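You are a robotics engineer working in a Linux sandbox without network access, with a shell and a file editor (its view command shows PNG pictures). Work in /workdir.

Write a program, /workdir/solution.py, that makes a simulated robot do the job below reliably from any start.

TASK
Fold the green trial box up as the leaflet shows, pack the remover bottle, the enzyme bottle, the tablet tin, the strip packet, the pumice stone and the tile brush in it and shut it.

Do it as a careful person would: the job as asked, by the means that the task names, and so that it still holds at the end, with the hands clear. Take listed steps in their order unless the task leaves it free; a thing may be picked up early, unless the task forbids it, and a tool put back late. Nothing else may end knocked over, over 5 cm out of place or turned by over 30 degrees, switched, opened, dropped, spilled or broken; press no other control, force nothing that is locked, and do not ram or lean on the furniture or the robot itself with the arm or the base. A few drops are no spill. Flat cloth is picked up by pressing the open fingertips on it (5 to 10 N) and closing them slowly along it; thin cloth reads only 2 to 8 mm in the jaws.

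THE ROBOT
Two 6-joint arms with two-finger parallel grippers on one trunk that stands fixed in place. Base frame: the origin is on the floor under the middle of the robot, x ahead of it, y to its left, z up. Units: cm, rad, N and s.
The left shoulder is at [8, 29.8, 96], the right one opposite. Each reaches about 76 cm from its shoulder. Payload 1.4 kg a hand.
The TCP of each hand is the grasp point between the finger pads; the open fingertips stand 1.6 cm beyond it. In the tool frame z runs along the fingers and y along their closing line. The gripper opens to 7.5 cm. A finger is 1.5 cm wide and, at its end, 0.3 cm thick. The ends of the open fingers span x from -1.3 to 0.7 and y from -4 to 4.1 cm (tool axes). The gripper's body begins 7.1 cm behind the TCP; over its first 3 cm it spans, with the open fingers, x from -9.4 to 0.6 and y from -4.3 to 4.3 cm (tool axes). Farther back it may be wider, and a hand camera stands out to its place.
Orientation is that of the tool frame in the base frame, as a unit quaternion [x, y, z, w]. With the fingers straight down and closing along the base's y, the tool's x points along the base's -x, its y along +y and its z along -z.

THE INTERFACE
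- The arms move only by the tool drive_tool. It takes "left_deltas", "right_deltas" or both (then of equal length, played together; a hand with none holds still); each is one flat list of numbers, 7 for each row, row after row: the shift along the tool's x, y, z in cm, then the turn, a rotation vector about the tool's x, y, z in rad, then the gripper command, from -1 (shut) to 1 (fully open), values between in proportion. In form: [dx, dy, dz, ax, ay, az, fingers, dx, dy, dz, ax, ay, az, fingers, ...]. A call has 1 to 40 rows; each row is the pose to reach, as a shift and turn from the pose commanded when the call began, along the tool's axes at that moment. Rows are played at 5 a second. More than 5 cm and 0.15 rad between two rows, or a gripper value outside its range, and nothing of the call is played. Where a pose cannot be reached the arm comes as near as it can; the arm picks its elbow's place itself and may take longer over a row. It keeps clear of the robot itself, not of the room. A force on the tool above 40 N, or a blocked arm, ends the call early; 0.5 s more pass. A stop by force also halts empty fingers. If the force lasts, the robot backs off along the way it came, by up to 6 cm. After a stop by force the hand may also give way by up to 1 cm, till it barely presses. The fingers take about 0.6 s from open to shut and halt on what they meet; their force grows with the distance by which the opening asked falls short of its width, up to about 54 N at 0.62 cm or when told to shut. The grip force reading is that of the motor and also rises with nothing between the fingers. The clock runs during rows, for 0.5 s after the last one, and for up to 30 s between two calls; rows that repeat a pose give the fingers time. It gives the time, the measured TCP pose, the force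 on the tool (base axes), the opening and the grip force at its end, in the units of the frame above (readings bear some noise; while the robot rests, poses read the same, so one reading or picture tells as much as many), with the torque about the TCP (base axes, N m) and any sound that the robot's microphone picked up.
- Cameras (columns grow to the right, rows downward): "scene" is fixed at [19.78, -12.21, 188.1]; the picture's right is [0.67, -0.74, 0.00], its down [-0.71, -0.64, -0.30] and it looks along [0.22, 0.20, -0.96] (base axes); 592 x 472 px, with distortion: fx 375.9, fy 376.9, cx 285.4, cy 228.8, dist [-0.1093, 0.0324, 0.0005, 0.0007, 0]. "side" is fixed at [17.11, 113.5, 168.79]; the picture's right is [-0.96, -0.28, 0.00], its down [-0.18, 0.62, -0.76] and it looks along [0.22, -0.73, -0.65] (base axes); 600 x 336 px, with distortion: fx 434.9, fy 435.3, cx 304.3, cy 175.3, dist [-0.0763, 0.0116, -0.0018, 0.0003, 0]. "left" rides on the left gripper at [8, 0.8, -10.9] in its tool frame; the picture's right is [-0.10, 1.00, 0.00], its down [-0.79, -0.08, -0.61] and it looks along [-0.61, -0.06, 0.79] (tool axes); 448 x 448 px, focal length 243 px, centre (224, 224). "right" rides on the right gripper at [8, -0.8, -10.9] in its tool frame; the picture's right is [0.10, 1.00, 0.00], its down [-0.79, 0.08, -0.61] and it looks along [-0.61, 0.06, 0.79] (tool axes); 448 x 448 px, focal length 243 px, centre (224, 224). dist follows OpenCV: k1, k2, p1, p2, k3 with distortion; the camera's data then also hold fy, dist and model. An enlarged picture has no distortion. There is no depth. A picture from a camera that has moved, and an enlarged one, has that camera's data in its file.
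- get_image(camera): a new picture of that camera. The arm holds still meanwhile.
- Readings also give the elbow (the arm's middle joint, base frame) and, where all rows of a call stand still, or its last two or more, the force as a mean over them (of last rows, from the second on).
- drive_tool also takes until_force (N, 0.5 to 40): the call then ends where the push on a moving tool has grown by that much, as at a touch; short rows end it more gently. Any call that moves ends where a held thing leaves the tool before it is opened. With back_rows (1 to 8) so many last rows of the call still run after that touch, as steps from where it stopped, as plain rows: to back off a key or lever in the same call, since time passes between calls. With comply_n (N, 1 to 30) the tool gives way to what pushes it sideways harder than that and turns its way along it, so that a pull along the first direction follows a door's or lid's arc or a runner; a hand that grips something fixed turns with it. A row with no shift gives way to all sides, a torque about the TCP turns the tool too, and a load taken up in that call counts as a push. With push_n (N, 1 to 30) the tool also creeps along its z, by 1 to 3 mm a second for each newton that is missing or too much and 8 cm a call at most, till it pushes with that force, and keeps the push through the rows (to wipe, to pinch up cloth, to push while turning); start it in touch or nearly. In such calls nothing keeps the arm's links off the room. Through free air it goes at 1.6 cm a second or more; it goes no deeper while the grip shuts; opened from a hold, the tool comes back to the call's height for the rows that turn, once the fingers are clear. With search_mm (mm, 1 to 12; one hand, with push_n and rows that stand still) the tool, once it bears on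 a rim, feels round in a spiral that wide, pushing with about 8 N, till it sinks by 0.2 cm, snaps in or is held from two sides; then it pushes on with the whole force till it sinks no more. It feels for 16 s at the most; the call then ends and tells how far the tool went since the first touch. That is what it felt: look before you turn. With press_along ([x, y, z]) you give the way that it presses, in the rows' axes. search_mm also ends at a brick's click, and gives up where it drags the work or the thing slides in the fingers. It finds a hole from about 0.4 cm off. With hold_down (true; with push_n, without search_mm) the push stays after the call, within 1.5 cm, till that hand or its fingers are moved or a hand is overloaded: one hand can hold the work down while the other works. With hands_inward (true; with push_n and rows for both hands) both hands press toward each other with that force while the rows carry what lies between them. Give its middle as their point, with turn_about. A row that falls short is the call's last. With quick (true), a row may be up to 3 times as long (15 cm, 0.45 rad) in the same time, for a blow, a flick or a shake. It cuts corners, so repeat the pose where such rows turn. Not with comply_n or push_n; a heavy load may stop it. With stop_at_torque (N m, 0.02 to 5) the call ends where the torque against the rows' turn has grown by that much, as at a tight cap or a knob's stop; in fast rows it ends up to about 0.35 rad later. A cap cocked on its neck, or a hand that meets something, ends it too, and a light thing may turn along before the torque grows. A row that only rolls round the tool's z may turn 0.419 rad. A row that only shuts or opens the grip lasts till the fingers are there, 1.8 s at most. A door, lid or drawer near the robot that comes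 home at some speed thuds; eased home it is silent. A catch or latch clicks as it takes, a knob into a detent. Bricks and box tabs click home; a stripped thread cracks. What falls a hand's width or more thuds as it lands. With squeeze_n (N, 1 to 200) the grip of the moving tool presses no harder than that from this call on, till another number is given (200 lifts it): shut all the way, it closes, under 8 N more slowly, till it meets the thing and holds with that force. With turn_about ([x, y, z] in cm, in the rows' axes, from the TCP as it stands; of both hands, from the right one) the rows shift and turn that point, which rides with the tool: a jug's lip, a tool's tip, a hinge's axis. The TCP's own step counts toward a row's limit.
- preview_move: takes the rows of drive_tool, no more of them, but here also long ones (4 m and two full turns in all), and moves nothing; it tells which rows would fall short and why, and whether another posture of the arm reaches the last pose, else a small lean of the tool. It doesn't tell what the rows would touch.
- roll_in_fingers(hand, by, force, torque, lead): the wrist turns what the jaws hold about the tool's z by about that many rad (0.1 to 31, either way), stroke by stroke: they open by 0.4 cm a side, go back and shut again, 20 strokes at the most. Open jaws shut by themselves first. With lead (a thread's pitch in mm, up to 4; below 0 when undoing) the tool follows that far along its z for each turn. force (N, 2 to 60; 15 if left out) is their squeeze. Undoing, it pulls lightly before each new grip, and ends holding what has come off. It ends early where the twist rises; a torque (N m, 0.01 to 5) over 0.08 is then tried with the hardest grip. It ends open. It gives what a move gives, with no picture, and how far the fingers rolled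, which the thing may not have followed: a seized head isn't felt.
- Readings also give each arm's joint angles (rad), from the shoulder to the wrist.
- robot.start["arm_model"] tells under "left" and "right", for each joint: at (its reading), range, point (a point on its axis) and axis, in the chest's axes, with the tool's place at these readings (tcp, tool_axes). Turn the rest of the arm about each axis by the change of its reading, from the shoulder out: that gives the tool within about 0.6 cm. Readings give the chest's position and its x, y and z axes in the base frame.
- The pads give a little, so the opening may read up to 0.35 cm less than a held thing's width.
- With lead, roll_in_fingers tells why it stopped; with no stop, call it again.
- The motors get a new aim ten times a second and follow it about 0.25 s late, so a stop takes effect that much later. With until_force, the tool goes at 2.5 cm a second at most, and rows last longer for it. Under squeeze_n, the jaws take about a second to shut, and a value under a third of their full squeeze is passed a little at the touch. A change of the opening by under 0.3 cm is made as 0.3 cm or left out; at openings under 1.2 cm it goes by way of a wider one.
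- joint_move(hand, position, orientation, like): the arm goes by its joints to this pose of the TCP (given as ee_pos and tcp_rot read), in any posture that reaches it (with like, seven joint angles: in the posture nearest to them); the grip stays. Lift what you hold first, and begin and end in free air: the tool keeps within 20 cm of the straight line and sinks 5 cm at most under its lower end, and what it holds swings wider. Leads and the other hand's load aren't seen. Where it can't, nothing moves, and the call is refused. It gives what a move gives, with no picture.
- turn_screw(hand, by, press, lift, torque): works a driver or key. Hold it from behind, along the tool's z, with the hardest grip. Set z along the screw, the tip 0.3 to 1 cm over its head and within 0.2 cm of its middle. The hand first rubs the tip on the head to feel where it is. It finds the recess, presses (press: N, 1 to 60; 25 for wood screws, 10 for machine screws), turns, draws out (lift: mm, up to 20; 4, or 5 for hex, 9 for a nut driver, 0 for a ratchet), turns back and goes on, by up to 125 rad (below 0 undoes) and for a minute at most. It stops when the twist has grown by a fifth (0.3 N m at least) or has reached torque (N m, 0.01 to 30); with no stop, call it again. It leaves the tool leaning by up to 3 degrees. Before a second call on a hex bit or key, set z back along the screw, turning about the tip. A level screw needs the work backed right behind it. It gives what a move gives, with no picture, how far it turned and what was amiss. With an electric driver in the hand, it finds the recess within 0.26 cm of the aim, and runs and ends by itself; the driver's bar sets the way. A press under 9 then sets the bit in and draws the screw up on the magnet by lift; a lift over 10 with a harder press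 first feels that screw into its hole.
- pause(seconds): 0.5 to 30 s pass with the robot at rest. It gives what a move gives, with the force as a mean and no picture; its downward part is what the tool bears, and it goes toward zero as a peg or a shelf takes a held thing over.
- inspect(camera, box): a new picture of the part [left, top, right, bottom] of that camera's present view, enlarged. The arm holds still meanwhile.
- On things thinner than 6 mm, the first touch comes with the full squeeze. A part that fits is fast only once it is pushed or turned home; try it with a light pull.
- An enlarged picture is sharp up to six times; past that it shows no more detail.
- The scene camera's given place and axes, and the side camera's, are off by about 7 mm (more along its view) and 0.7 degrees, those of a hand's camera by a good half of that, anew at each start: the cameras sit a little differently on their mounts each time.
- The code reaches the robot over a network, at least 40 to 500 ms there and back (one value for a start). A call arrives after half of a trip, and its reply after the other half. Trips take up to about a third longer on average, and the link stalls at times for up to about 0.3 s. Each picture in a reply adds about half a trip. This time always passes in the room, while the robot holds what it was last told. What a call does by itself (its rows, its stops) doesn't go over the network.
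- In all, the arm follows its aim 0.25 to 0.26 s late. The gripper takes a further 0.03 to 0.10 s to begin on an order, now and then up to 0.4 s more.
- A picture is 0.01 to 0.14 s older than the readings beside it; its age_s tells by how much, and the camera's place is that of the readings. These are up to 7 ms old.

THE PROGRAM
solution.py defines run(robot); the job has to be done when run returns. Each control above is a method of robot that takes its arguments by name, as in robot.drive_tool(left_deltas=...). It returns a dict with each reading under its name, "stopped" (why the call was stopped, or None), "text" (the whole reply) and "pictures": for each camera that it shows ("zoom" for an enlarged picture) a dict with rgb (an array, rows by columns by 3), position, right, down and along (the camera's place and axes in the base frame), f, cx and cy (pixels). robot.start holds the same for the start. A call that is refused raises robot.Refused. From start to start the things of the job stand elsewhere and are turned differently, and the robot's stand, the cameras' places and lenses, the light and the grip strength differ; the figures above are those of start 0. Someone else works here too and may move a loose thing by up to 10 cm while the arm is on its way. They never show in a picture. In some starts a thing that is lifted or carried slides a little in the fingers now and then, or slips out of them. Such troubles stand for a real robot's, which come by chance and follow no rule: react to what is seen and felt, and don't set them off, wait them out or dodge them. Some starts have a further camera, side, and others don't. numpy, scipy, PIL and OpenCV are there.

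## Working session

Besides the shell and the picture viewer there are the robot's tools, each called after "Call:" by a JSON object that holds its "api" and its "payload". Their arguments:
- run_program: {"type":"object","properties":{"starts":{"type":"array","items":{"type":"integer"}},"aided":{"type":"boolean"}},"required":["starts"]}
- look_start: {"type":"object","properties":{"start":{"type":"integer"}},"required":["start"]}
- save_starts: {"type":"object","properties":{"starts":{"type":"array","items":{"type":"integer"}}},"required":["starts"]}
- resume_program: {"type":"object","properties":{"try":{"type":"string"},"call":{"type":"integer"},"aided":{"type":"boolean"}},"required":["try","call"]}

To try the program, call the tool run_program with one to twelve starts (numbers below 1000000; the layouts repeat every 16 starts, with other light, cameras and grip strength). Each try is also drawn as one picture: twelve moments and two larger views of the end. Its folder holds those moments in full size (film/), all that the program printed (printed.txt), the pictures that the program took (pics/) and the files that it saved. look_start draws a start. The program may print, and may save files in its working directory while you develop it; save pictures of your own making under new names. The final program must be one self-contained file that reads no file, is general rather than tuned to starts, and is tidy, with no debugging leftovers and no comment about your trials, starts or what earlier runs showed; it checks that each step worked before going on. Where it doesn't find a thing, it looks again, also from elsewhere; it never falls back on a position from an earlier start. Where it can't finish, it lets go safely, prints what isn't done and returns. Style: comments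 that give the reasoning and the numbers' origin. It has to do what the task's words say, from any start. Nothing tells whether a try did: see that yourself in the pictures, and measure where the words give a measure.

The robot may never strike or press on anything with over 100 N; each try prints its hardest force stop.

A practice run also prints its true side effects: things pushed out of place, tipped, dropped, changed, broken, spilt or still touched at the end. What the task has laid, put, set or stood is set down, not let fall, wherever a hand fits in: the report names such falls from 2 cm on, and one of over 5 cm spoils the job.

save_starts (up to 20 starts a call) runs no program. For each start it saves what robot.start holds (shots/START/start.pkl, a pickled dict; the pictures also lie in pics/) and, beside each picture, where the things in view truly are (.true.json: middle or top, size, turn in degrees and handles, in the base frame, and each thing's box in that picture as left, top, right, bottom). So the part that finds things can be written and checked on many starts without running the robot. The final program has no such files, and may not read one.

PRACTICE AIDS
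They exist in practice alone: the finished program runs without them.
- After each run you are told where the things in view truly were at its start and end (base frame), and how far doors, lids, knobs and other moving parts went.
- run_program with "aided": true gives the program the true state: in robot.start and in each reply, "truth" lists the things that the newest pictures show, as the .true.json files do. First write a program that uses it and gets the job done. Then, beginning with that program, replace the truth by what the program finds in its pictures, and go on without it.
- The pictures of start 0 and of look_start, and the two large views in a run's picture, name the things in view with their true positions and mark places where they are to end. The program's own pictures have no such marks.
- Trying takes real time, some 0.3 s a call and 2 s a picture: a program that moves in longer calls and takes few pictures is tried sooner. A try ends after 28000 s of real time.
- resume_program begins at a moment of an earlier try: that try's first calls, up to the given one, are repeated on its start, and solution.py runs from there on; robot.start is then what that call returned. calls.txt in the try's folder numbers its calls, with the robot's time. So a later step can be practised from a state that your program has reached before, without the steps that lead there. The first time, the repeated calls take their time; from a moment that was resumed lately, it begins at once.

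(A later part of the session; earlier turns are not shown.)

```bash
cd /workdir; cat fold.py job.py
```

```text
from things import *

SIDES = {1: "far", -1: "near"}


def ramp(out, lean, slant, flip):
    """Tool orientation with one pad facing the box as a ramp; slant leans the hand along the edge, camera first."""
    tilt = turn(np.cross(UP, out), rad(lean))
    return frame(tilt @ turn(out, -flip * rad(slant)) @ -UP, tilt @ out * flip)


def pad_side(R, out):
    """Which finger (the sign of the tool's y) lies toward out."""
    return np.sign(R[:, 1] @ out)


class Arc:
    """A fingertip's way round a crease: angles (degrees) count from out toward over; radii is a table of (angle, radius)."""

    def __init__(self, hinge, out, over, *radii):
        self.hinge, self.out, self.over, self.radii = hinge, out, over, np.array(radii).T

    def ray(self, angle):
        return np.cos(rad(angle)) * self.out + np.sin(rad(angle)) * self.over

    def at(self, angle, beyond=0.0):
        return self.hinge + (np.interp(angle, *self.radii) + beyond) * self.ray(angle)

    def angle(self, place):
        d = place - self.hinge
        return 90 + np.degrees(np.arctan2(-d @ self.out, d @ self.over))


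def sweep(rig, finger, arc, goal, force, most, step=14):
    """Push a panel round its crease. Each aim lies just ahead of where the finger has really got to, and the push grows while it lags."""
    angle, more, stuck = arc.angle(finger.where()), 0.0, 0
    while angle < goal - 3 and stuck < 2:
        aim = min(angle + step, goal)
        rig.move(finger.to(arc.at(aim), force(angle) + more * arc.ray(angle + 90)), rest=1)
        last, angle = angle, arc.angle(finger.where())
        log("    sweep %.0f more %.1f" % (angle, more), finger.where() - arc.at(angle), finger.hand.felt)
        stuck += more >= most and angle < last + 2
        more = np.clip(more + 2.5 * (0.7 - (angle - last) / (aim - last)), -2, most)
    return angle


def raised(box, *stages):
    """Points of the panels that stand off the table, now and at these further stages of folding."""
    points = np.vstack([Box(*box.p[:2], box.yaw, {**box.angles, **stage}).cloud() for stage in ({}, *stages)])
    return points[points[:, 2] > TABLE + 0.7]


def holders(rig, hand, box, spots, force, walls):
    """Ranked ways for this hand to press the box down at one of the spots."""
    def options():
        for azimuth, tilt, spin in product(range(0, 360, 45), (10, 22, 34, 46), (-100, -50, 0, 50, 100)):
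            finger = Finger(hand, box, leaning(azimuth, tilt, spin))
            for u, v in spots:
                press = finger.to((u, v, 0.3), force)
                q = press.joints()
                give = 1 if q is None else np.abs(hand.push(q, press.force)[3:]).max()
                if give < 0.18:
                    yield (tilt / 40) ** 2 + abs(spin) / 300 + 5 * give, (finger, np.array([u, v, 0.0]), force), [press]
    return Site([*rig.obstacles.values(), walls]).rank(options())


def hold(rig, finger, spot, force):
    rig.go(finger.to(spot + 5 * UP))
    rig.move(finger.to(spot + UP), finger.to(spot + 0.2 * UP, rows=3), finger.to(spot + 0.2 * UP, force, 4))
    rig.holder, finger.spot = finger, spot
    log("  hold", finger.hand.name, spot, finger.where() - spot, finger.hand.felt)
    if finger.hand.felt[2] < 0.4 * -force[2]:
        finger.hand.astray = True
        raise Trouble(f"the {finger.hand.name} hand doesn't bear on the box")


def let_go(rig):
    if rig.holder:
        finger, rig.holder = rig.holder, None
        place = finger.where()
        rig.move(finger.to(place, rows=3), finger.to(place + 6 * UP))


def with_holder(rig, what, hand, workers, spots, force, walls):
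    """The best of these ways for one hand to work while the other holds the box down, which it then does."""
    if rig.holder and rig.holder.hand is hand.other and cdist([rig.holder.spot[:2]], spots).min() < 3:
        choice = pair(workers, [Choice(rig.holder, 0, 9, hand.other.body_now())])
        if choice.margin > 0:
            return chosen(choice, what)[0]
    let_go(rig)
    worker, holder = chosen(pair(workers, holders(rig, hand.other, rig.box, spots, force, walls)), what)
    hold(rig, *holder)
    return worker


def approach(rig, waypoint):
    """Go to the start of a step, and take a last look from there."""
    rig.go(waypoint)
    check_place(rig)


def touch_down(rig, finger, place):
    """Set a fingertip on the table, which tells its true level. The joints' friction makes it land up to 1 cm off: then it hops once."""
    for _ in range(2):
        rig.move(finger.to(place + UP), finger.to(place - 0.2 * UP, rows=4), finger.to(place - 0.2 * UP, -3 * UP, 2))
        miss = finger.where() - place
        log("  down", miss, "level", round(finger.level, 2))
        finger.level += np.clip(miss[2], -1, 1)
        if np.linalg.norm(miss[:2]) < 0.4:
            break
        finger.trim = finger.trim - miss * (U + V)
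        rig.move(finger.to(place + 2 * UP))
    finger.trim = np.zeros(3)


def pry(rig, finger, arc, radius, angle, push, lift):
    """Lift a flat panel by the friction of a pad against its cut edge, and let it down again; returns the angle reached."""
    edge, out = arc.hinge + radius * arc.out, arc.out
    top, low = (arc.hinge + radius * arc.ray(a) for a in (angle, 0.4 * angle))
    for _ in range(3):
        touch_down(rig, finger, edge + 0.9 * out)
        rig.move(finger.to(edge, -0.3 * push * out - 2 * UP, 3), finger.to(edge, -push * out - 2 * UP, 3), finger.to(edge, -push * out, 3),
                 finger.to(low, -push * out + lift * UP, 8), finger.to(top, -0.55 * push * out + 0.35 * lift * UP, 8))
        got = finger.where()
        reached, shortened = arc.angle(got), radius - np.linalg.norm((got - arc.hinge) * (np.abs(out) + UP))
        log("  pried", round(reached), round(shortened, 2), finger.hand.felt)
        peek("pried")
        if shortened < 0.14 * radius and reached > 0.7 * angle:
            rig.move(finger.to(low, -0.3 * push * out, 5), finger.to(low, rows=2), finger.to(low + 1.2 * out))
            return reached
        rig.move(finger.to(got + UP, rows=3), finger.to(edge + out + (got[2] + 1) * UP))
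        push, lift = 1.1 * push, 1.1 * lift
    raise Trouble("the card's edge slips off the finger")


def side_arc(hinge, out):
    return Arc(hinge, out, UP, (0, 4.95), (22, 4.75), (55, 4.6), (80, 4.1), (140, 4.2))


def side_workers(rig, hand, box, s):
    out = s * U

    def options():
        for v, slant, flip, lean in product((7, 3.5, 0, -3.5, -7), (0, 15, 30, 42), (1, -1), (18, 12)):
            finger, arc = Finger(hand, box, ramp(out, lean, slant, flip), 7.5), side_arc(10.15 * out + v * V, out)
            landing = finger.to(arc.at(0, 1.2))
            if landing.joints() is not None and landing.place[0] > rig.edge + 1:
                yield hand.hardness(landing.joints()) / 3 + (18 - lean) / 6, (finger, arc), \
                    [landing, finger.to(arc.at(0, 0.2), -12 * out), *(finger.to(arc.at(a), push * arc.ray(a + 90)) for a, push in ((60, 4.5), (100, 4.5), (148, 12)))]
    return Site(rig.obstacles.values(), [raised(box)]).rank(options())


def plan_side(rig, box, s):
    name, best = SIDES[s], NO_CHOICE
    walls = raised(box, {name: 60}, {name: 100}, {name: 135})
    for hand in rig.hands.values():
        workers = side_workers(rig, hand, box, s)
        if workers:
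            spots = [(-s * u, -hand.side * v) for u in (2, 6) for v in (6, 2, -2)]
            best = max(best, pair(workers, holders(rig, hand.other, box, spots, 7 * s * U - 20 * UP, walls),
                                  lambda worker, holder: abs(worker[1].hinge[1] - holder[1][1]) / 6), key=lambda c: c.score)
    return best


def fold_side(rig, s):
    name, out = SIDES[s], s * U
    (finger, arc), holder = chosen(plan_side(rig, rig.box, s), f"raise the {name} side")
    log("side", finger.hand.name, arc.hinge, finger.R[:, 0], finger.R[:, 2])
    hold(rig, *holder)
    angle = rig.box.angles.get(name, 0)
    if angle < 45:
        approach(rig, finger.to(arc.at(0, 1) + 4 * UP))
        angle = min(0.55 * (pry(rig, finger, arc, 5.15, 38, 12, 4.5) - 9), 20)
        peek("rest")
        under = max(angle - 11, 1.5)
        rig.move(finger.to(arc.at(under, 1.2), rows=4), finger.to(arc.at(under), rows=4), finger.to(arc.at(under), -6 * out, 3),
                 *(finger.to(arc.at(under + a), -push * out + 2 * UP, 3) for a, push in ((8, 7), (18, 7), (30, 5))))
    else:
        approach(rig, finger.to(arc.at(angle - 22, 2) + 4 * UP))
        rig.move(finger.to(arc.at(angle - 22, 2)), finger.to(arc.at(angle - 5), 3 * arc.ray(angle + 90), 4))
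    log("  engaged", round(arc.angle(finger.where())), finger.where() - arc.hinge, finger.hand.felt)
    if arc.angle(finger.where()) > angle + 50:
        raise Trouble(f"the finger missed the {name} side")
    if sweep(rig, finger, arc, 132, lambda a: 4 * arc.ray(a + 90) - np.interp(a, (30, 60), (3, 0)) * arc.ray(a), 5) > 120:
        for push in (12, 15, 18):
            rig.move(finger.to(arc.at(148), push * arc.ray(238), 5))
            log("  overbent", push, round(arc.angle(finger.where())), finger.where() - arc.at(148), finger.hand.felt)
            if arc.angle(finger.where()) > 145:
                break
        if arc.angle(finger.where()) < 168:
            rig.pause(10)
        peek("overbent", name)
    rig.move(*(finger.to(arc.at(a), rows=2) for a in np.arange(min(arc.angle(finger.where()) - 10, 135), 60, -15)), finger.to(arc.hinge + 3 * out + 8 * UP))
    rig.box.angles.update({name: 90, ear_name(s, 1): -25, ear_name(s, -1): -25})
    let_go(rig)


def plan_carry(rig, box, target):
    def options():
        for hand, s, v, slant, flip in product(rig.hands.values(), SIDES, (-3, 0, 3, 6), (0, 20), (1, -1)):
            R, grip = ramp(s * U, 0, slant, flip), np.array([10.15 * s, v, 3.4])
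            here, there = Finger(hand, box, R, 4.0, (0, 0, 0)), Finger(hand, target, R, 4.0, (0, 0, 0))
            if box.angles.get(SIDES[s], 0) > 70:
                yield abs(v - 5) / 6 + slant / 50, (here, there, grip, s), [here.to(grip + 0.5 * s * U), here.to(grip + 5 * UP), there.to(grip), there.to(grip + 5 * UP)]
    return Site(rig.obstacles.values()).choose(options())


def carry_box(rig, target):
    """Slide the blank to another place by one of its raised sides."""
    box = rig.box
    here, there, grip, s = chosen(plan_carry(rig, box, target), "move the blank")
    free = grip + 0.3 * s * U
    rig.park(here.hand.other)
    approach(rig, here.to(free + 5 * UP))
    rig.move(here.to(free), here.to(grip, width=0, rows=5), rest=3)
    log("  gripped", here.hand.name, grip, here.hand.width)
    if here.hand.width < 0.08:
        raise Trouble("the fingers missed the side")
    rig.move(there.to(grip + 0.2 * UP, width=0), there.to(grip, width=0), speed=5)
    box.place(*target.p[:2], target.yaw)
    rig.move(there.to(free, rows=4), there.to(free + 5 * UP))


def overhang(R, side, direction):
    """How far a fingertip stands out from its pad's end in a level direction, and how much farther the finger does for each cm above."""
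    edges = np.array([(x, side * y, -1) for x in (-1, 0) for y in (0, 0.27)]) @ R.T
    corners = np.array([(x, side * y, 0) for x in (-0.75, 0.75) for y in (0, 0.3)]) @ R.T
    return (corners @ direction).max(), max(0, (edges @ direction / np.maximum(edges[:, 2], 0.1)).max())


def ear_name(s, e):
    return SIDES[s] + (" back ear" if e > 0 else " front ear")


def fold_ear(rig, s, e):
    box, out, name, hand = rig.box, s * U, ear_name(s, e), rig.left if e > 0 else rig.right
    hinge = np.array([s * (10.15 + 1.8 / np.tan(rad(box.angles[SIDES[s]]))), 8.8 * e, 1.8])
    arc, start = Arc(hinge, e * V, -out, (0, 4.2), (60, 4.2), (100, 3.8)), box.angles.get(name, 0) - 25

    def reach(finger, angle):
        tip, slope = overhang(finger.R, pad_side(finger.R, out), arc.ray(angle + 90))
        return tip + 3.2 * slope, slope

    def place(finger, angle):
        return arc.at(angle) - reach(finger, angle)[0] * arc.ray(angle + 90)

    def options():
        for lean, slant, flip, twist in product((0, 8), (0, 15, 30), (1, -1), (-20, 0, 20)):
            R = turn(UP, rad(twist)) @ ramp(out, lean, slant, flip)
            finger = Finger(hand, box, R, 7.5, (-0.1, 3.75 * pad_side(R, out), TIP))
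            cost = sum(reach(finger, a)[0] for a in (0, 0, 0, 25, 50, 100, 155)) / 2 + 15 * max(reach(finger, a)[1] for a in (15, 40))
            yield cost, finger, [finger.to(place(finger, start) + 4.5 * UP), *(finger.to(place(finger, a)) for a in (start, 45, 100, 155))]
    walls = raised(box, {name: 90})
    finger = with_holder(rig, f"fold the {name}", hand, Site(rig.obstacles.values(), [walls]).rank(options()), [(0, -14 * e), (-4, -14 * e)], -12 * UP, walls)
    log("ear", name, finger.R[:, 0], finger.R[:, 2], [round(reach(finger, a)[1], 2) for a in (0, 15, 40)])
    approach(rig, finger.to(place(finger, start) + 4.5 * UP))
    rig.move(finger.to(place(finger, start), rows=7), rest=1)
    if finger.where()[2] > 3:
        raise Trouble(f"the finger has landed on the {name}")
    box.angles[name] = 40
    rig.move(*(finger.to(place(finger, a), arc.ray(a + 90)) for a in np.linspace(start + 20, 155, 11)), rest=12)
    log("  at", finger.where() - place(finger, 155), hand.felt)
    peek("held", name)
    reached = min(arc.angle(finger.where()), 150)
    rig.move(*(finger.to(place(finger, a)) for a in np.linspace(reached - 15, reached / 2, 4)), finger.to(place(finger, reached / 2 - 5) + 5.5 * UP))
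    box.angles[name] = 0.56 * reached


def nudge_side(rig, s):
    """Folding its ears leaves a side leaning out, where the crease's friction keeps it: push it upright till the ears meet the floor."""
    box, out, hand = rig.box, s * U, rig.right

    def options():
        for v, lean, slant, flip in product((-6, -3, 0, 3, 6), (5, -8, -20), (0, 15, 30), (1, -1)):
            R = ramp(out, lean, slant, flip)
            finger, place = Finger(hand, box, R, 5.0, (0, 2.5 * pad_side(R, out), TIP)), (10.3 + 0.03 * max(-lean, 0)) * out + v * V + 3.4 * UP
            yield slant / 30 + abs(lean - 5) / 20, (finger, place), [finger.to(place + 2.8 * out + 4 * UP), finger.to(place + 2.8 * out), finger.to(place, -3 * out)]
    finger, place = with_holder(rig, f"right the {SIDES[s]} side", hand, Site(rig.obstacles.values(), [raised(box)]).rank(options()), [(0, 4)], -16 * UP, raised(box))
    approach(rig, finger.to(place + 2.8 * out + 4 * UP))
    rig.move(finger.to(place + 2.8 * out), finger.to(place, -3 * out, 5), rest=4)
    log("  nudged", finger.where() - place)
    peek("nudged", SIDES[s])
    rig.move(finger.to(place + 2.5 * out, rows=4), finger.to(place + 2.5 * out + 4 * UP))
    box.angles[SIDES[s]] = 88


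def raise_front(rig):
    """Pry the blank's front end off the table, slide a pad under it as a ramp, and lift it upright."""
    box, hand = rig.box, rig.right

    def options():
        for u, slant, flip, lean in product((0, -2.5, 2.5), (0, 15, 30), (1, -1), (45, 38)):
            steep, flat = (Finger(hand, box, ramp(-V, a, slant, flip), 7.5) for a in (18, lean))
            arc = Arc(np.array([u, -9.15, 0]), -V, UP, (0, 7.4))
            edge = arc.at(0, 3.74)
            q = steep.to(edge).joints()
            if q is not None:
                yield hand.hardness(q) / 3 + (45 - lean) / 7 + slant / 30, (steep, flat, arc, edge), \
                    [steep.to(edge - 1.3 * V), steep.to(edge, 8 * V), flat.to(edge - V), *(flat.to(arc.at(a)) for a in (0, 45, 95))]
    steep, flat, arc, edge = with_holder(rig, "raise the front", hand, Site(rig.obstacles.values(), [raised(box)]).rank(options()),
                                         [(u, 4) for u in (-3, 0, 3)], -4 * V - 18 * UP, raised(box, {"front": 45}, {"front": 90}))
    log("front", edge, flat.R[:, 0], flat.R[:, 2])
    approach(rig, steep.to(edge - V + 4 * UP))
    if box.angles.get("front", 0) < 12:
        pry(rig, steep, arc, 11.14, 31, 8, 2)
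        peek("rest")
    flat.level = steep.level
    rig.move(flat.to(edge - 1.2 * V + UP), flat.to(edge - V, -3 * UP, 4))
    flat.level += np.clip(flat.where()[2], -1, 1)
    rig.move(flat.to(edge + 0.1 * UP, rows=3), flat.to(arc.at(0) + 0.3 * UP, 3.6 * V + 1.6 * UP, 8))
    log("  under", flat.where() - arc.at(0), hand.felt)
    if flat.where()[1] < edge[1] + 1.5:
        raise Trouble("the finger didn't get under the front")
    rig.move(*(flat.to(arc.at(a), 3 * arc.ray(a + 90)) for a in range(15, 88, 12)), rest=14)
    log("  up", flat.where() - arc.at(87))
    peek("held", "front")
    rig.move(*(flat.to(arc.at(a)) for a in (75, 60, 45)), flat.to(arc.at(35, 5)))
    box.angles["front"] = 52


def roll_over(rig):
    box, hand = rig.box, rig.right
    arc, start = Arc(-9.15 * V, -V, UP, (0, 9.7)), min(box.angles["front"], 65) - 18
    course = [(*arc.at(a)[1:], 3, 20, (a - 50) / 20 * arc.ray(a + 90)) for a in (start, 65, 90)]
    course += [(-7.6, 9.3, 5, 15, (0, 2.5, -2)), (-6.2, 8.2, 6, 8, (0, 1, -4)), (-5.5, 6.8, 5.6, 4, (0, 0, -5)), (-5.3, 5.4, 5, 0, (0, -1, -6)),
               (-5.4, 4.0, 4.3, 0, (0, -1, -6)), (-5.6, 2.5, 3.9, 0, (0, 0, -6)), (-5.7, 1.1, 3.8, -3, (0, 0, -4)), (-7.0, 1.2, 2.9, -10, (0, 0, -2)),
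               (-8.4, 1.2, 1.25, -15, (0, 0, 0))]

    def options():
        for u, slant, flip in product((0, -2), (0, 12, 24), (1, -1)):
            finger = Finger(hand, box, ramp(-V, 0, slant, flip))

            def to(v, z, width, lean, force=(0, 0, 0), rows=3, u=u, finger=finger, slant=slant, flip=flip):
                return finger.to((u, v, z), force, rows, ramp(-V, lean, slant, flip), width, (-0.1, pad_side(finger.R, V) * width / 2, TIP))
            yield abs(u) / 4 + slant / 24, to, [to(*c) for c in course[1::2]]
    to = with_holder(rig, "roll the inner wall over", hand, Site(rig.obstacles.values()).rank(options()), [(u, v) for u in (-3, 0, 3) for v in (4, 7.5)],
                     -16 * UP, raised(box, {"front": 90}, {"front": 90, "top": 90}))
    approach(rig, to(*arc.at(start, 3)[1:], 3, 20))
    rig.clicks, tips = 0, Finger(hand, box, np.eye(3), 0.0, (0, 0, TIP))
    rig.move(*(to(*c) for c in course), rest=4)
    log("  shut", tips.where(), hand.width, hand.felt, rig.clicks)
    peek("shut", "front", "top", "inner")
    rig.move(to(-8.4, 1.0, 1.25, -15, -16 * UP), to(-8.4, 1.0, 1.6, -15, -12 * UP), rest=3)
    log("  drag", tips.where(), hand.width, hand.felt, rig.clicks)
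    rig.move(to(-8.3, 1.0, 1.95, -15, -5 * UP), to(-8.0, 1.2, 2.8, -12), rest=3)
    rig.move(to(-7.4, 1.4, 2.8, 0), to(-7.4, 7.2, 2.8, 0), to(-8.55, 7.2, 0, 0), to(-8.55, 6.0, 0, 0))
    v = -17.1 - tips.where()[1]
    rig.move(to(v, 5.6, 0, 0, -16 * UP, 5), rest=4)
    log("  pressed", tips.where(), hand.felt, rig.clicks)
    rig.move(to(v, 5.6, 0, 0), to(v, 9, 0, 0))
    box.angles.update(front=90, top=86, inner=94)
from pack import *

WORK_PLACE, WING_PLACE, FLAP_PLACE, PACKING_PLACE = (39.3, 0, 3), (39.1, -4.4, 30, {"base": 20}), (39.1, 1.6, 5), (40.1, -1.4, 10)


def persist(rig, what, act, done, *folds, tries=3):
    """Do a step and look at what has come of it, until it is done."""
    for _ in range(tries):
        if done():
            return
        log("STEP", what)
        try:
            act()
            observe(rig, *folds)
        except (Trouble, rig.robot.Refused) as trouble:
            print(f"Trouble while trying to {what}: {trouble}")
            log("TROUBLE", trouble)
            rig.back_off()
            rig.box.angles["base"] = 0
            observe(rig, *folds)
    if not done():
        raise Trouble(f"couldn't {what}")


def crease(rig, name, least, act, *folds):
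    persist(rig, f"fold the {name}", act, lambda: rig.box.angles.get(name, 0) > least, name, *folds, tries=5)


def bring_to(rig, place):
    persist(rig, "move the blank", lambda: carry_box(rig, place), lambda: apart(rig.box, place) < 2.2)


def prepare(rig):
    get_bearings(rig)
    for hand in rig.hands.values():
        survey(rig, hand)
    find_items(rig, KINDS)


def order_of_sides(rig, work):
    """Which side to raise where the blank lies, and where to take the blank for the other: each side can be reached only in some places."""
    box, cleared, options = rig.box, copy(rig), []
    cleared.obstacles = {"leaflet": rig.obstacles["leaflet"]}
    leaflet = Cloud(rig.obstacles["leaflet"])
    for first in SIDES:
        raised_one = Box(*box.p[:2], box.yaw, {SIDES[first]: 90, ear_name(first, 1): -30, ear_name(first, -1): -30})
        score = plan_side(cleared, box, first).score
        for dx, dy, yaw in product((0, 0.7, 1.5, 3, 5), (0, -6), (0, 4, 9, 18)) if score > NO_CHOICE.score else ():
            place = Box(work.p[0] + first * dx, work.p[1] + dy, work.yaw + rad(yaw), raised_one.angles)
            carrying = plan_carry(cleared, raised_one, place).score
            if carrying > NO_CHOICE.score and leaflet.gap(place.cloud(), 0) > 0.4:
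                options.append((score + carrying + plan_side(cleared, place, -first).score - apart(place, work) / 3, first, place))
    if not options:
        raise Trouble("neither side can be reached")
    log("order", len(options))
    return max(options, key=lambda option: option[0])[1:]


def fold_sides(rig):
    box, work = rig.box, rig.station(*WORK_PLACE)
    first, place = order_of_sides(rig, work)
    log("first", first, "second at", place.p[:2], round(np.degrees(place.yaw)), "work", work.p[:2])
    zone = Cloud(work_zone(box, [box, place, work]))
    for kind in KINDS:
        persist(rig, f"put the {kind.name} aside", lambda: put_aside(rig, kind, zone), lambda: kind.name in rig.items and zone.gap(rig.obstacles[kind.name], 0) > 1.5)
    for s, after in ((first, place), (-first, work)):
        crease(rig, SIDES[s], 80, lambda: fold_side(rig, s), ear_name(s, 1), ear_name(s, -1))
        bring_to(rig, after)


def fold_ears(rig):
    for e, s in product((1, -1), SIDES):
        crease(rig, ear_name(s, e), 70, lambda: fold_ear(rig, s, e))


def fold_front(rig):
    for s in SIDES:
        nudge_side(rig, s)
    crease(rig, "front", 38, lambda: raise_front(rig))


def latch_front(rig):
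    rig.clicks = 0
    persist(rig, "roll the inner wall over", lambda: roll_over(rig), lambda: rig.clicks > 0 and rig.box.angles["front"] > 80, "front")
    rig.box.angles.update({name: 90 for name in ("front", *SIDES.values())})


def fold_back(rig):
    crease(rig, "back", 17, lambda: tip_tray(rig))


def fold_lid_edges(rig):
    wings, flap, packing = (rig.station(*place) for place in (WING_PLACE, FLAP_PLACE, PACKING_PLACE))
    for s in SIDES:
        crease(rig, SIDES[s] + " wing", 70, lambda: (shift_box(rig, wings, [flap, packing]), fold_wing(rig, s)))
    crease(rig, "flap", 55, lambda: (shift_box(rig, flap, [packing]), fold_flap(rig)))
    persist(rig, "move the box", lambda: (shift_box(rig, packing), leave_wall(rig)), lambda: not rig.holder and apart(rig.box, packing) < 3, "back")


def pack(rig):
    for _ in range(3):
        for kind in KINDS:
            persist(rig, f"pack the {kind.name}", lambda: transfer(rig, kind, lambda: packing_place(rig.box, kind)), lambda: packed(rig, kind, 1.5), tries=4)
        view = vantage(rig, free_hands(rig), rig.box.p, -UP, 28)
        for kind in KINDS:
            look_at_item(rig, view, kind)
        if all(packed(rig, kind, 1.5) for kind in KINDS):
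            return
    raise Trouble("the things don't stay in their places")


def shut(rig):
    persist(rig, "shut the lid", lambda: shut_lid(rig), lambda: rig.box.angles["back"] > 80 and rig.box.angles.get("lid", 0) > 84, "back", "lid")
    rig.park(rig.right)


STAGES = [("find the blank and the things", prepare), ("fold the sides up", fold_sides), ("fold the ears in", fold_ears), ("fold the front up", fold_front),
          ("roll the inner wall over", latch_front), ("fold the back up", fold_back), ("fold the wings and the flap in", fold_lid_edges),
          ("pack the things", pack), ("shut the lid", shut)]


def run(robot):
    rig = Rig(robot)
    for number, (_, stage) in enumerate(STAGES):
        try:
            stage(rig)
        except (Trouble, robot.Refused) as trouble:
            rig.back_off()
            print(f"Stopped: {trouble}. Not done: " + ", ".join(name for name, _ in STAGES[number:]) + ".")
            return
    print("The box is folded, packed and shut.")
```

```bash
cd /workdir; cat calib.py vis.py
```

```text
from rig import *

ERROR_PRIOR = np.r_[[0.04] * 6, 0.008, 0.02, 0.008, 1.5, 0.8, 0.8, [0.4] * 3, [0.006] * 3]
MOUNT_PRIOR = np.r_[[0.6] * 3, [0.009] * 3]
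EYE, SIGHT = np.array([8, 0, -10.9]), unit([-0.27, 0, 0.96])
LEAFLET_WIDTH = 44
PLAN = np.dstack(np.meshgrid(np.arange(0, 90, 0.5), np.arange(-60, 60, 0.5), [TABLE], indexing="ij"))


def locate(box, views, reach, turns):
    """Move the box to where its shape fits the green in one of these views best; returns how well (1 at best)."""
    score, shift, yaw = max((search(view, (view.card + 1) / 2, view.card * 0 + 1, box.plates(), box.p, box.R, reach, np.radians(turns), 0.5, 2) for view in views),
                            key=lambda found: found[0])
    box.place(*box.at(*shift)[:2], wrap(box.yaw + yaw))
    return score


def refine(box, views, free, spans):
    """Fit the box's place and the free fold angles; the other folds may have crept by a few degrees."""
    names = [name for name in PANELS if name in free or box.angles.get(name)]

    def state(x):
        p, R, poses = np.r_[x[:2], TABLE], turn(UP, x[2]), panel_poses(dict(zip(names, np.degrees(x[3:]))))
        return [(view.R.T @ R, view.R.T @ (p - view.p), poses) for view in views]
    fit = align(views, state, np.r_[box.p[:2], box.yaw, [rad(box.angles.get(name, 0)) for name in names]],
                np.r_[1, 1, 0.05, [rad(6 if name in free else 2.5) for name in names]], spans)
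    box.place(*fit.x[:3])
    box.angles.update({name: angle for name, angle in zip(names, np.degrees(fit.x[3:])) if name in free})
    return fit


def scan(box, views, name):
    """Try a fold at all its angles. Each is scored by the green (cm2) that the box then covers and by the brown cut edge (cm) under the panel's rim."""
    number, expected = list(PANELS).index(name), box.angles.get(name, 0)
    angles = np.arange(-51.0 if "ear" in name else 0.0, 10 if "ear" in name and expected < 0 else 106, 3)
    scores = -np.abs(angles - expected) / 60
    for view in views:
        card = cv2.resize(np.nan_to_num(view.card), None, fx=0.5, fy=0.5, interpolation=cv2.INTER_AREA)
        area = (2 * np.linalg.norm(box.cloud([name]).mean(0) - view.p) / view.f[0]) ** 2
        for k, angle in enumerate(angles):
            state = *box.seen_from(view), panel_poses({**box.angles, name: angle})
            line = rim(view, *state)
            green = across(view.tint[..., 0], part_of(line, line.panel == number), np.arange(-0.6, 0.9, 0.1))
            ridge = np.nan_to_num(np.minimum(green[:, :-8], green[:, 8:]) - green[:, 4:-4]).max(1, initial=0)
            scores[k] += area * (card * silhouette(view, *state, 0.5)).sum() + np.clip(ridge / 0.2 - 0.3, 0, 1).sum()
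    box.angles[name] = angles[scores.argmax()]
    return scores.max() - scores[np.abs(angles - box.angles[name]) > 20].max()


def sees_box(hand, box):
    eye, axes = hand.camera(hand.links_now())
    C = (box.cloud() - eye) @ axes
    return np.mean((np.abs(C[:, 0]) < 0.9 * C[:, 2]) & (np.abs(C[:, 1] + 0.35 * C[:, 2]) < 0.55 * C[:, 2])) > 0.12


def free_hands(rig):
    return [hand for hand in rig.hands.values() if not (rig.holder and rig.holder.hand is hand)]


def vantage(rig, hands, place, way, distance):
    """Bring a hand's camera to where it sees this place from that distance, looking as nearly as possible along way."""
    def options():
        for hand, azimuth, tilt, spin in product(hands, range(0, 360, 45), (5, 20, 35, 50), range(-135, 181, 45)):
            R = leaning(azimuth, tilt, spin)
            pose = To(hand, place, R, EYE + distance * SIGHT, hand.opening, np.zeros(3), 1)
            yield 4 * np.linalg.norm(R @ SIGHT - unit(way)), pose, [pose]
    padded = [cloud + 1.5 * UP for cloud in (*rig.obstacles.values(), rig.box.cloud())]
    pose = Site(padded, other=rig.holder and rig.holder.hand.body_now()).choose(options()).result
    if pose:
        rig.go(pose)
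        return rig.look(pose.hand.name)


def observe(rig, *free):
    """Find where the box is now and how far these folds stand; look again from elsewhere while that stays unclear."""
    box, angles = rig.box, dict(rig.box.angles)
    place = *box.p[:2], box.yaw
    views = [rig.zoom("scene", box.cloud(), 20)] + [rig.look(hand.name) for hand in free_hands(rig) if sees_box(hand, box)]
    for attempt in range(4):
        if attempt == 1:
            views += [rig.zoom("side", box.cloud(), 20)] if "side" in rig.fixed else []
        elif attempt == 2:
            views += filter(None, [vantage(rig, free_hands(rig), box.cloud(free or PANELS).mean(0), -UP, 30)])
        elif attempt == 3:
            for hand in free_hands(rig):
                rig.park(hand)
            views = [rig.zoom(camera, box.cloud(), 50) for camera in rig.fixed]
        box.place(*place)
        box.angles = dict(angles)
        if refine(box, views, (), (2, 1.2)).share < 0.55:
            box.place(*place)
            locate(box, [view for view in views if view.camera in rig.fixed], 12, range(-36, 37, 3))
            refine(box, views, (), (2, 1.2))
        sure = [scan(box, views, name) for name in free]
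        fit = refine(box, views, free, (1.2, 0.7, 0.5))
        log("  observe", attempt, [view.camera for view in views], fit.count, np.array(fit.shares), fit.spread[:2], np.array(sure), box.p[:2] - place[:2], round(np.degrees(box.yaw - place[2]), 1))
        if fit.share > 0.7 - 0.03 * attempt and fit.count > 50 and fit.spread[:2].max() < 0.2 and (attempt > 1 or min(sure[:1], default=9) > 2):
            peek("observed", views, free)
            return apart(box, Frame(*place))
    peek("observed", views, free)
    raise Trouble("the box can't be made out")


def check_place(rig):
    """Look once more before a hand goes to work: the plan holds only while the box is about where it was."""
    if observe(rig) > 2.5:
        raise Trouble("the box has been moved")


def find_room(view, box):
    """The leaflet, as a cloud of points, and the table's near edge."""
    tint = sample(view.tint, view.project(PLAN))
    green, blue = tint[..., 0], tint[..., 1]
    blank = Cloud(box.cloud()).tree.query(PLAN, distance_upper_bound=2)[0] < 1
    wood, paper = (np.abs(green) < 0.07) & (np.abs(blue + 0.04) < 0.15) | blank & (green > 0.2), (blue > 0.15) & (green < 0.22)
    x, y = PLAN[..., 0], PLAN[..., 1]
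    plan, feet = (1.0 * paper - wood).astype(np.float32), []
    for yaw in np.radians(range(-20, 21, 2)):
        u, v, _ = np.moveaxis((PLAN[:41, :121] - PLAN[20, 60]) @ turn(UP, yaw), -1, 0)
        strip = (u > 0) & (u < 4)
        sheet, before, flanks = strip & (np.abs(v) < LEAFLET_WIDTH / 2), (u > -3) & (u < 0) & (np.abs(v) < 26), strip & (np.abs(np.abs(v) - LEAFLET_WIDTH / 2 - 2.5) < 2)
        pattern = sheet / sheet.sum() - 0.6 * before / before.sum() - 0.4 * flanks / flanks.sum()
        score = cv2.filter2D(plan, -1, pattern.astype(np.float32)) * (x > box.p[0] + 12) * (x < 82) * (np.abs(y) < 30)
        feet.append((score.max(), x.flat[score.argmax()], y.flat[score.argmax()], yaw))
    score, *foot = max(feet)
    foot = Frame(*foot)
    width, length = (a.ravel() for a in np.meshgrid(np.arange(-22, 23.0), np.arange(0, 32.0)))
    leaflet = np.column_stack([length * np.sin(rad(32)), width, length * np.cos(rad(32))]) @ foot.R.T + foot.p
    share = np.cumsum((wood | (green > 0.35)).mean(1))
    rows = np.arange(16, 72)
    return score, leaflet, x[rows[np.argmax(share[rows + 6] - 2 * share[rows] + share[rows - 6])], 0]


def card_cast(views):
    """The table's colour in a camera, which has a cast of its own, from that of the card."""
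    return WOOD + np.median(np.concatenate([view.tint[view.card > 0.9] for view in views]), 0) - CARD_TINT


def find_blank(rig):
    """Find the flat blank, and correct the fixed cameras' places so that they agree on it."""
    box = Box(42, 0, 0)
    if locate(box, [rig.look(camera) for camera in rig.fixed], 24, range(-180, 180, 3)) < 0.5:
        raise Trouble("the blank isn't to be seen")
    views, poses = [rig.zoom(camera, box.cloud(), 15) for camera in rig.fixed], panel_poses({})
    for view in views:
        view.card[silhouette(view, *box.seen_from(view), poses) == 0] = np.nan
        if np.sum(view.card > 0.9) > 2000:
            rig.wood[view.camera] = card_cast([view])
    views = [rig.zoom(camera, box.cloud(), 15) for camera in rig.fixed]

    def cameras(x):
        return [(view.p + error[:3], view.R @ rotmat(error[3:])) for view, error in zip(views, x[3:].reshape(-1, 6))]

    def state(x):
        return [(R.T @ turn(UP, x[2]), R.T @ (np.r_[x[:2], TABLE] - p), poses) for p, R in cameras(x)]
    fit = align(views, state, np.r_[box.p[:2], box.yaw, np.zeros(6 * len(views))], np.r_[3, 3, 0.1, np.tile(MOUNT_PRIOR, len(views))], (4, 4, 2.5, 1.5, 0.8, 0.5))
    log("blank", fit.x[:2], np.degrees(fit.x[2]).round(1), fit.count, np.array(fit.shares))
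    if fit.share < 0.6:
        raise Trouble("the blank's outline can't be made out")
    for view, (p, R) in zip(views, cameras(fit.x)):
        rig.fixed[view.camera].p, rig.fixed[view.camera].R = p, R
    rig.box = Box(*fit.x[:3])


def survey_poses(rig, hand, count):
    """Postures from which the hand's camera sees the blank, as unlike each other as can be."""
    box, rng, options = rig.box, np.random.default_rng(1), []
    site = Site([*rig.obstacles.values(), box.cloud()], other=hand.other.body_now())
    for _ in range(3000):
        p = box.at(rng.uniform(-14, 14), rng.uniform(-15, 15) + 6 * hand.side, rng.uniform(9, 18))
        spin = rng.uniform(0, 2 * np.pi)
        R = frame([rng.uniform(-0.4, 0.7), rng.uniform(-0.7, 0.7), -1], [np.cos(spin), np.sin(spin), 0])
        eye, sight = p + R @ EYE, R @ SIGHT
        if sight[2] < -0.5 and np.linalg.norm(eye + sight * (TABLE - eye[2]) / sight[2] - box.at(0, 5, 0)) < 16:
            pose = To(hand, p, R, np.zeros(3), 7.5, np.zeros(3), 1)
            if site.rate(0, pose, [pose]).margin > 3 and pose.joints()[2] > 0.7:
                options.append(pose.joints())
        if len(options) == 50:
            break
    poses = [min(options, key=lambda q: np.abs(q - [0.6, 0.4, 1.8, 0.8, 1.57, 0]).sum())]
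    while len(poses) < count:
        poses.append(max(options, key=lambda q: min(np.linalg.norm((q - c) * [2, 2, 2, 1.5, 2, 0.7]) for c in poses)))
    return poses


def calibrate(hand, shots, box, spans):
    poses = panel_poses(box.angles)

    def state(x):
        hand.set_error(x)
        return [(R.T @ box.R, R.T @ (box.p - p), poses) for p, R in (hand.camera(view.q) for view in shots)]
    fit = align(shots, state, np.zeros(18), ERROR_PRIOR, spans, hand.error)
    hand.set_error(fit.x)
    return fit


def survey(rig, hand):
    """Fit the arm's errors to pictures of the blank that its camera takes from a dozen postures."""
    for _ in range(3):
        hand.set_error(np.zeros(18))
        rig.wood.pop(hand.name, None)
        poses, shots = survey_poses(rig, hand, 12), []
        while poses:
            rig.travel(hand, poses.pop(int(np.argmin([np.abs(q - hand.goal).max() for q in poses]))), 7.5)
            shots.append(rig.look(hand.name))
            calibrate(hand, shots, rig.box, (4, 4, 3, 2, 1, 0.6) if len(shots) < 4 else (2.5, 1.2, 0.6))
        fit = calibrate(hand, shots, rig.box, (0.6, 0.4))
        rig.wood[hand.name] = card_cast(shots)
        log("CAL", hand.name, round(fit.share, 2), np.array(fit.shares), hand.error * np.r_[[1000] * 9, [1] * 6, [1000] * 3])
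        rig.park(hand)
        if observe(rig) < 0.7 and fit.share > 0.8:
            return
    raise Trouble(f"the {hand.name} arm's camera doesn't agree with the blank")


def get_bearings(rig):
    rig.swing({hand: [np.r_[hand.goal[0], PARK[1:]], PARK] for hand in rig.hands.values()}, 7.5)
    find_blank(rig)
    rooms = [find_room(rig.look(camera), rig.box) for camera in rig.fixed]
    _, rig.obstacles["leaflet"], rig.edge = max(rooms, key=lambda room: room[0])
    log("room", [(round(room[0], 2), room[1][22, :2], room[2]) for room in rooms])
from core import *

CARD = 0.25


def mirrored(points):
    return [(-u, v) for u, v in points[::-1]]


def symmetric(half):
    return half + mirrored(half)


def _panels():
    P = {"base": (None, (0, -9.25), (1, 0), symmetric([(10.15, -9.15), (10.15, 9.15)])),
         "front": ("base", (0, -9.15), (-1, 0), symmetric([(10.2, -14.4), (10.2, -9.15)])),
         "top": ("front", (0, -14.48), (-1, 0), symmetric([(9.72, -15.17), (9.75, -14.4)])),
         "inner": ("top", (0, -15.17), (-1, 0), symmetric([(3.7, -20.29), (3.95, -20.59), (7.1, -20.59), (7.35, -20.29), (9.42, -20.29), (9.72, -15.17)])),
         "back": ("base", (0, 9.15), (1, 0), symmetric([(10.1, 9.15), (10.1, 14.4)])),
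         "lid": ("back", (0, 14.45), (1, 0), symmetric([(9.68, 14.4), (9.68, 31.72)])),
         "flap": ("lid", (0, 31.74), (1, 0), symmetric([(9.08, 31.72), (7.89, 36.12)]))}
    side = [(10.15, -8.75), (15.3, -8.75), (15.3, 8.75), (10.15, 8.75)]
    ear = [(10.45, 8.75), (15.1, 8.75), (15.1, 12.75), (14.13, 14.65), (10.45, 14.65)]
    wing = [(9.68, 15.1), (10.5, 15.28), (11.38, 15.83), (12.3, 16.83), (13.18, 18.15), (14.06, 20.0),
            (14.06, 29.26), (9.68, 31.06)]
    for name, s in (("far", 1), ("near", -1)):
        flip = (lambda points: points) if s > 0 else mirrored
        P[name] = ("base", (s * 10.15, 0), (0, -s), flip(side))
        P[name + " back ear"] = (name, (0, 8.8), (1, 0), flip(ear))
        P[name + " front ear"] = (name, (0, -8.8), (-1, 0), flip([(u, -v) for u, v in ear[::-1]]))
        P[name + " wing"] = ("lid", (s * 9.69, 0), (0, -s), flip(wing))
    return P


PANELS = _panels()


def panel_poses(angles):
    """Each panel's (R, t) from the flat blank's mid-plane to the box frame; angles in degrees."""
    poses = {}
    for name, (parent, pivot, axis, _) in PANELS.items():
        R, t = poses[parent] if parent else (np.eye(3), np.array([0, 0, CARD / 2]))
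        a = angles.get(name, 0.0)
        if a:
            r, c = turn((*axis, 0), np.radians(a)), np.array([*pivot, 0.0])
            R, t = R @ r, t + R @ (c - r @ c)
        poses[name] = R, t
    return poses


def _rim(spacing=0.8):
    names, points, tangents = [], [], []
    for k, (_, _, _, corners) in enumerate(PANELS.values()):
        corners = np.array(corners, float)
        for a, b in zip(corners, np.roll(corners, -1, 0)):
            n = max(1, int(round(np.linalg.norm(b - a) / spacing)))
            for t in (np.arange(n) + 0.5) / n:
                names.append(k), points.append([*(a + t * (b - a)), 0]), tangents.append([*unit(b - a), 0])
    return np.array(names), np.array(points), np.array(tangents)


RIM_PANEL, RIM_POINT, RIM_TANGENT = _rim()
CORNERS = [np.array([(u, v, 0) for u, v in panel[3]]) for panel in PANELS.values()]


def folded(poses, flat, panel):
    """Points of the flat blank, each on its panel (by number), in the box frame."""
    turns, shifts = (np.array(part)[panel] for part in zip(*poses.values()))
    return np.einsum("nij,nj->ni", turns, flat) + shifts


WOOD = np.array([-0.10, -0.35])
CARD_TINT = np.array([0.47, 0.42])


def pose_of(pic):
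    return np.array(pic["position"], float), Rotation.from_matrix(np.column_stack([pic["right"], pic["down"], pic["along"]])).as_matrix()


class View:
    def __init__(self, pic, wood=WOOD):
        self.p, self.R = pose_of(pic)
        self.f = np.array([pic["f"], pic.get("fy", pic["f"])], float)
        self.c = np.array([pic["cx"], pic["cy"]], float) - 0.5
        self.dist = pic.get("dist")
        self.rgb = cv2.GaussianBlur(pic["rgb"].astype(np.float32), (0, 0), 0.8)
        self.size = np.array(self.rgb.shape[1::-1])
        logs = np.log(self.rgb + 6)
        logs[..., 0] = np.where(self.rgb[..., 0] > 248, np.maximum(logs[..., 0], logs[..., 1] - wood[0]), logs[..., 0])
        self.tint = (logs[..., 1:] - logs[..., :1] - wood).astype(np.float32)
        self.tint[self.rgb.min(2) > 245] = 0.09, 0.26
        green, blue, light = self.tint[..., 0], self.tint[..., 1], self.rgb.mean(2)
        card, table = (green > 0.35) & (blue < green + 0.3), np.hypot(green, blue) < 0.12
        dark = max(1.15 * np.percentile(light[card], 75) if card.sum() > 2000 else 0, 0.72 * np.median(light[table]) if table.sum() > 2000 else 0)
        self.tint[(light < min(dark, 170) * (0.5 if self.p[2] < TABLE + 70 else 1)) & (np.abs(green - 0.09) < 0.11) & (np.abs(blue - 0.33) < 0.2)] = np.nan
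        self.nearest = None
        self.card = np.where(blue < green + 0.3, np.clip((green - 0.27) / 0.08, -1, 1), np.nan)

    def lens(self, C):
        """Pixels of points given in the camera's frame."""
        xy = C[..., :2] / np.maximum(C[..., 2:], 0.01)
        if self.dist is not None:
            k1, k2, p1, p2, _ = self.dist
            x, y = xy[..., 0], xy[..., 1]
            r = np.minimum(x * x + y * y, 2.0)
            f = 1 + k1 * r + k2 * r * r
            xy = np.stack([x * f + 2 * p1 * x * y + p2 * (r + 2 * x * x), y * f + p1 * (r + 2 * y * y) + 2 * p2 * x * y], -1)
        return np.clip(xy * self.f + self.c, -3e4, 3e4)

    def project(self, X):
        return self.lens((np.asarray(X, float) - self.p) @ self.R)

    def holds(self, px):
        return ((px >= 0) & (px <= self.size - 1)).all(-1)

    def mask(self, polygons, scale=1.0):
        """The pixels that these convex polygons, given in the camera's frame, cover."""
        mask = np.zeros(np.round(self.size[::-1] * scale).astype(int), np.uint8)
        for C in polygons:
            ahead = C[:, 2] > 1
            if not ahead.all():
                step, cut = np.roll(C, -1, 0) - C, ahead != np.roll(ahead, -1)
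                C = np.vstack([C[ahead], C[cut] + step[cut] * (1 - C[cut, 2:]) / step[cut, 2:]])
            if len(C):
                px = (self.lens(C) + 0.5) * scale - 0.5
                cv2.fillConvexPoly(mask, cv2.convexHull(np.round(px * 8).astype(np.int32)), 1, shift=3)
        return mask

    def hide(self, solids):
        """Blank out what lies behind these convex solids."""
        mask = self.mask([(corners - self.p) @ self.R for corners in solids]) > 0
        self.tint[mask] = self.card[mask] = np.nan


def sample(image, px):
    px = px.astype(np.float32)
    return cv2.remap(image, px[..., 0], px[..., 1], cv2.INTER_LINEAR, borderMode=cv2.BORDER_CONSTANT, borderValue=[np.nan] * 4)


def silhouette(view, R, t, poses, scale=1.0):
    """Mask of the box whose frame lies at (R, t) in the camera's frame."""
    return view.mask([(corners @ turned.T + shift) @ R.T + t for corners, (turned, shift) in zip(CORNERS, poses.values())], scale)


Outline = namedtuple("Outline", "flat panel px normal scale")


def part_of(line, keep):
    return Outline(*(part[keep] for part in line))


def rim(view, R, t, poses):
    """The rims of the panels' faces that are turned to the camera, with their outward normals in the picture."""
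    def place(flat):
        return folded(poses, flat, RIM_PANEL) @ R.T + t

    middle = place(RIM_POINT)
    flat = RIM_POINT - CARD / 2 * UP * np.sign(((place(RIM_POINT + UP) - middle) * middle).sum(1))[:, None]
    C = place(flat)
    px, scale = view.lens(C), np.maximum(view.f[0] / np.maximum(C[:, 2], 1), 7)
    along, inward = (view.lens(place(flat + 0.1 * d)) - px for d in (RIM_TANGENT, cross(UP[None], RIM_TANGENT)))
    normal = along[:, ::-1] * [1, -1] / (np.linalg.norm(along, axis=1)[:, None] + 1e-9)
    normal *= np.where((inward * normal).sum(1) > 0, -1, 1)[:, None]
    return part_of(Outline(flat, RIM_PANEL, px, normal, scale), (C[:, 2] > 3) & view.holds(px))


def outline(view, R, t, poses):
    """The parts of the rims where the green faces should end against the background."""
    line = rim(view, R, t, poses)
    return part_of(line, (across(silhouette(view, R, t, poses).astype(np.float32), line, (0.25, 0.7)) == 0).all(1))


def across(image, line, offsets):
    """Samples of an image at these offsets (cm) along each normal of an outline."""
    if not len(line.px):
        return np.zeros((0, len(offsets)))
    return sample(image, line.px[:, None] + np.asarray(offsets)[None, :, None] * (line.scale[:, None] * line.normal)[:, None])


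def find_edges(view, line, span):
    """How far (cm) along each normal the card really ends (nan: not seen)."""
    s = np.arange(-span - 0.8, span + 0.8, 0.05)
    sums = np.cumsum(np.nan_to_num(across(view.card, line, s)), 1)
    k = np.arange(14, len(s) - 14)
    inside, outside = (sums[:, k - 3] - sums[:, k - 13]) / 10, (sums[:, k + 12] - sums[:, k + 2]) / 10
    step = (inside > 0.55) * (outside < -0.55) * (inside - outside + (2 * sums[:, k] - sums[:, k - 4] - sums[:, k + 4]) / 4)
    best = k[(step * np.exp(-0.1 * (s[k] / span) ** 2)).argmax(1)]
    green = across(view.tint[..., 0], line, s)[np.arange(len(best))[:, None], best[:, None] + np.arange(-9, 10)]
    high, low = green[:, :3].mean(1)[:, None], green[:, -3:].mean(1)[:, None]
    rise = np.clip((green[:, 3:-3] - low) / np.maximum(high - low, 0.1) - 0.5, -0.5, 0.5)
    return np.where(step.max(1) > 0, s[best] + 0.05 * rise.sum(1), np.nan)


Fit = namedtuple("Fit", "x spread count share shares")


def align(views, state, start, spread, spans, guess=None):
    """Fit parameters so that the box's outline lies on the edges seen; state(x) gives (R, t, panel poses) for each view."""
    x = np.array(start if guess is None else guess, float)
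    for span in spans:
        marks = []
        for view, s in zip(views, state(x)):
            line = outline(view, *s)
            off = find_edges(view, line, span)
            line = part_of(line, np.isfinite(off))
            marks.append((view, line, line.px + (off[np.isfinite(off)] * line.scale)[:, None] * line.normal))

        def miss(x):
            return np.concatenate([((view.lens(folded(poses, line.flat, line.panel) @ R.T + t) - goal) * line.normal).sum(1) / line.scale
                                   for (view, line, goal), (R, t, poses) in zip(marks, state(x))])

        trust = np.concatenate([np.full(len(goal), min(1, 25 / (len(goal) + 1)) / 0.25 ** 2) for _, _, goal in marks])
        r, last = miss(x), x
        J = np.stack([(miss(x + 1e-4 * e) - r) / 1e-4 for e in np.eye(len(x))], 1)
        for _ in range(3):
            w = trust / (1 + ((r + J @ (x - last)) / (span / 3)) ** 2)
            H = J.T @ (J * w[:, None]) + np.diag(spread ** -2.0)
            x = last - np.linalg.solve(H, J.T @ (w * r) + (last - start) / spread ** 2)
    agree = []
    for view, s in zip(views, state(x)):
        card = across(view.card, outline(view, *s), (-0.6, -0.35, 0.35, 0.6))
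        card = card[np.isfinite(card).all(1)]
        agree.append((card[:, :2].max(1) > 0) & (card[:, 2:].min(1) < 0))
    count = sum(map(len, agree))
    return Fit(x, np.sqrt(np.diag(np.linalg.inv(H))), count, sum(a.sum() for a in agree) / max(count, 1), [a.sum() / max(len(a), 1) for a in agree])


def cast(solids, eye, half, cell):
    """Plan of what these convex solids hide of the plane z = 0 from an eye."""
    mask = np.zeros((2 * half + 1, 2 * half + 1), np.uint8)
    for points in solids:
        cells = (eye + (points - eye) * eye[2] / (eye[2] - points[:, 2:]))[:, 1::-1] / cell + half
        cv2.fillConvexPoly(mask, cv2.convexHull(np.round(cells * 8).astype(np.int32)), 1, shift=3)
    return mask


def search(view, own, mark, solids, origin, axes, reach, yaws, cell, border, allowed=None):
    """Best (score, shift, yaw) for solids that stand on a plane: they should show their own colours, and a border round them not.

    own and mark are maps of the picture (nan: hidden); the mean of mark over the solids has to reach 1.
    """
    half = int((1.2 * max(np.linalg.norm(points, axis=1).max() for points in solids) + border) / cell) + 1
    steps = np.arange(-half - int(reach / cell), half + int(reach / cell) + 1) * cell
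    shifts = np.dstack(np.meshgrid(steps, steps, [0], indexing="ij"))
    plan = sample(np.dstack([own, mark, own * 0 + 1]).astype(np.float32), view.project(origin + shifts @ axes.T))
    plan, shifts = np.nan_to_num(plan), shifts[half:-half, half:-half]
    allowed = 1 if allowed is None else allowed(origin + shifts @ axes.T)
    disc, best = cv2.getStructuringElement(cv2.MORPH_ELLIPSE, (2 * round(border / cell) + 1,) * 2), (0, np.zeros(3), 0)
    for yaw in yaws:
        body = cast([points @ turn(UP, yaw).T for points in solids], (view.p - origin) @ axes, half, cell)
        inner, outer = (cv2.filter2D(plan, -1, part / np.float32(part.sum()))[half:-half, half:-half] for part in (body, cv2.dilate(body, disc) - body))
        seen, seen_round = np.maximum(inner[..., 2], 0.6), np.maximum(outer[..., 2], 0.5)
        score = (inner[..., 0] / seen - 1 + (outer[..., 2] - outer[..., 0]) / seen_round) * np.minimum(inner[..., 1] / seen, 1) * allowed
        if score.max() > best[0]:
            best = score.max(), shifts[score > score.max() - 0.004].mean(0) if reach < 3 else shifts.reshape(-1, 3)[score.argmax()], yaw
    return best
```

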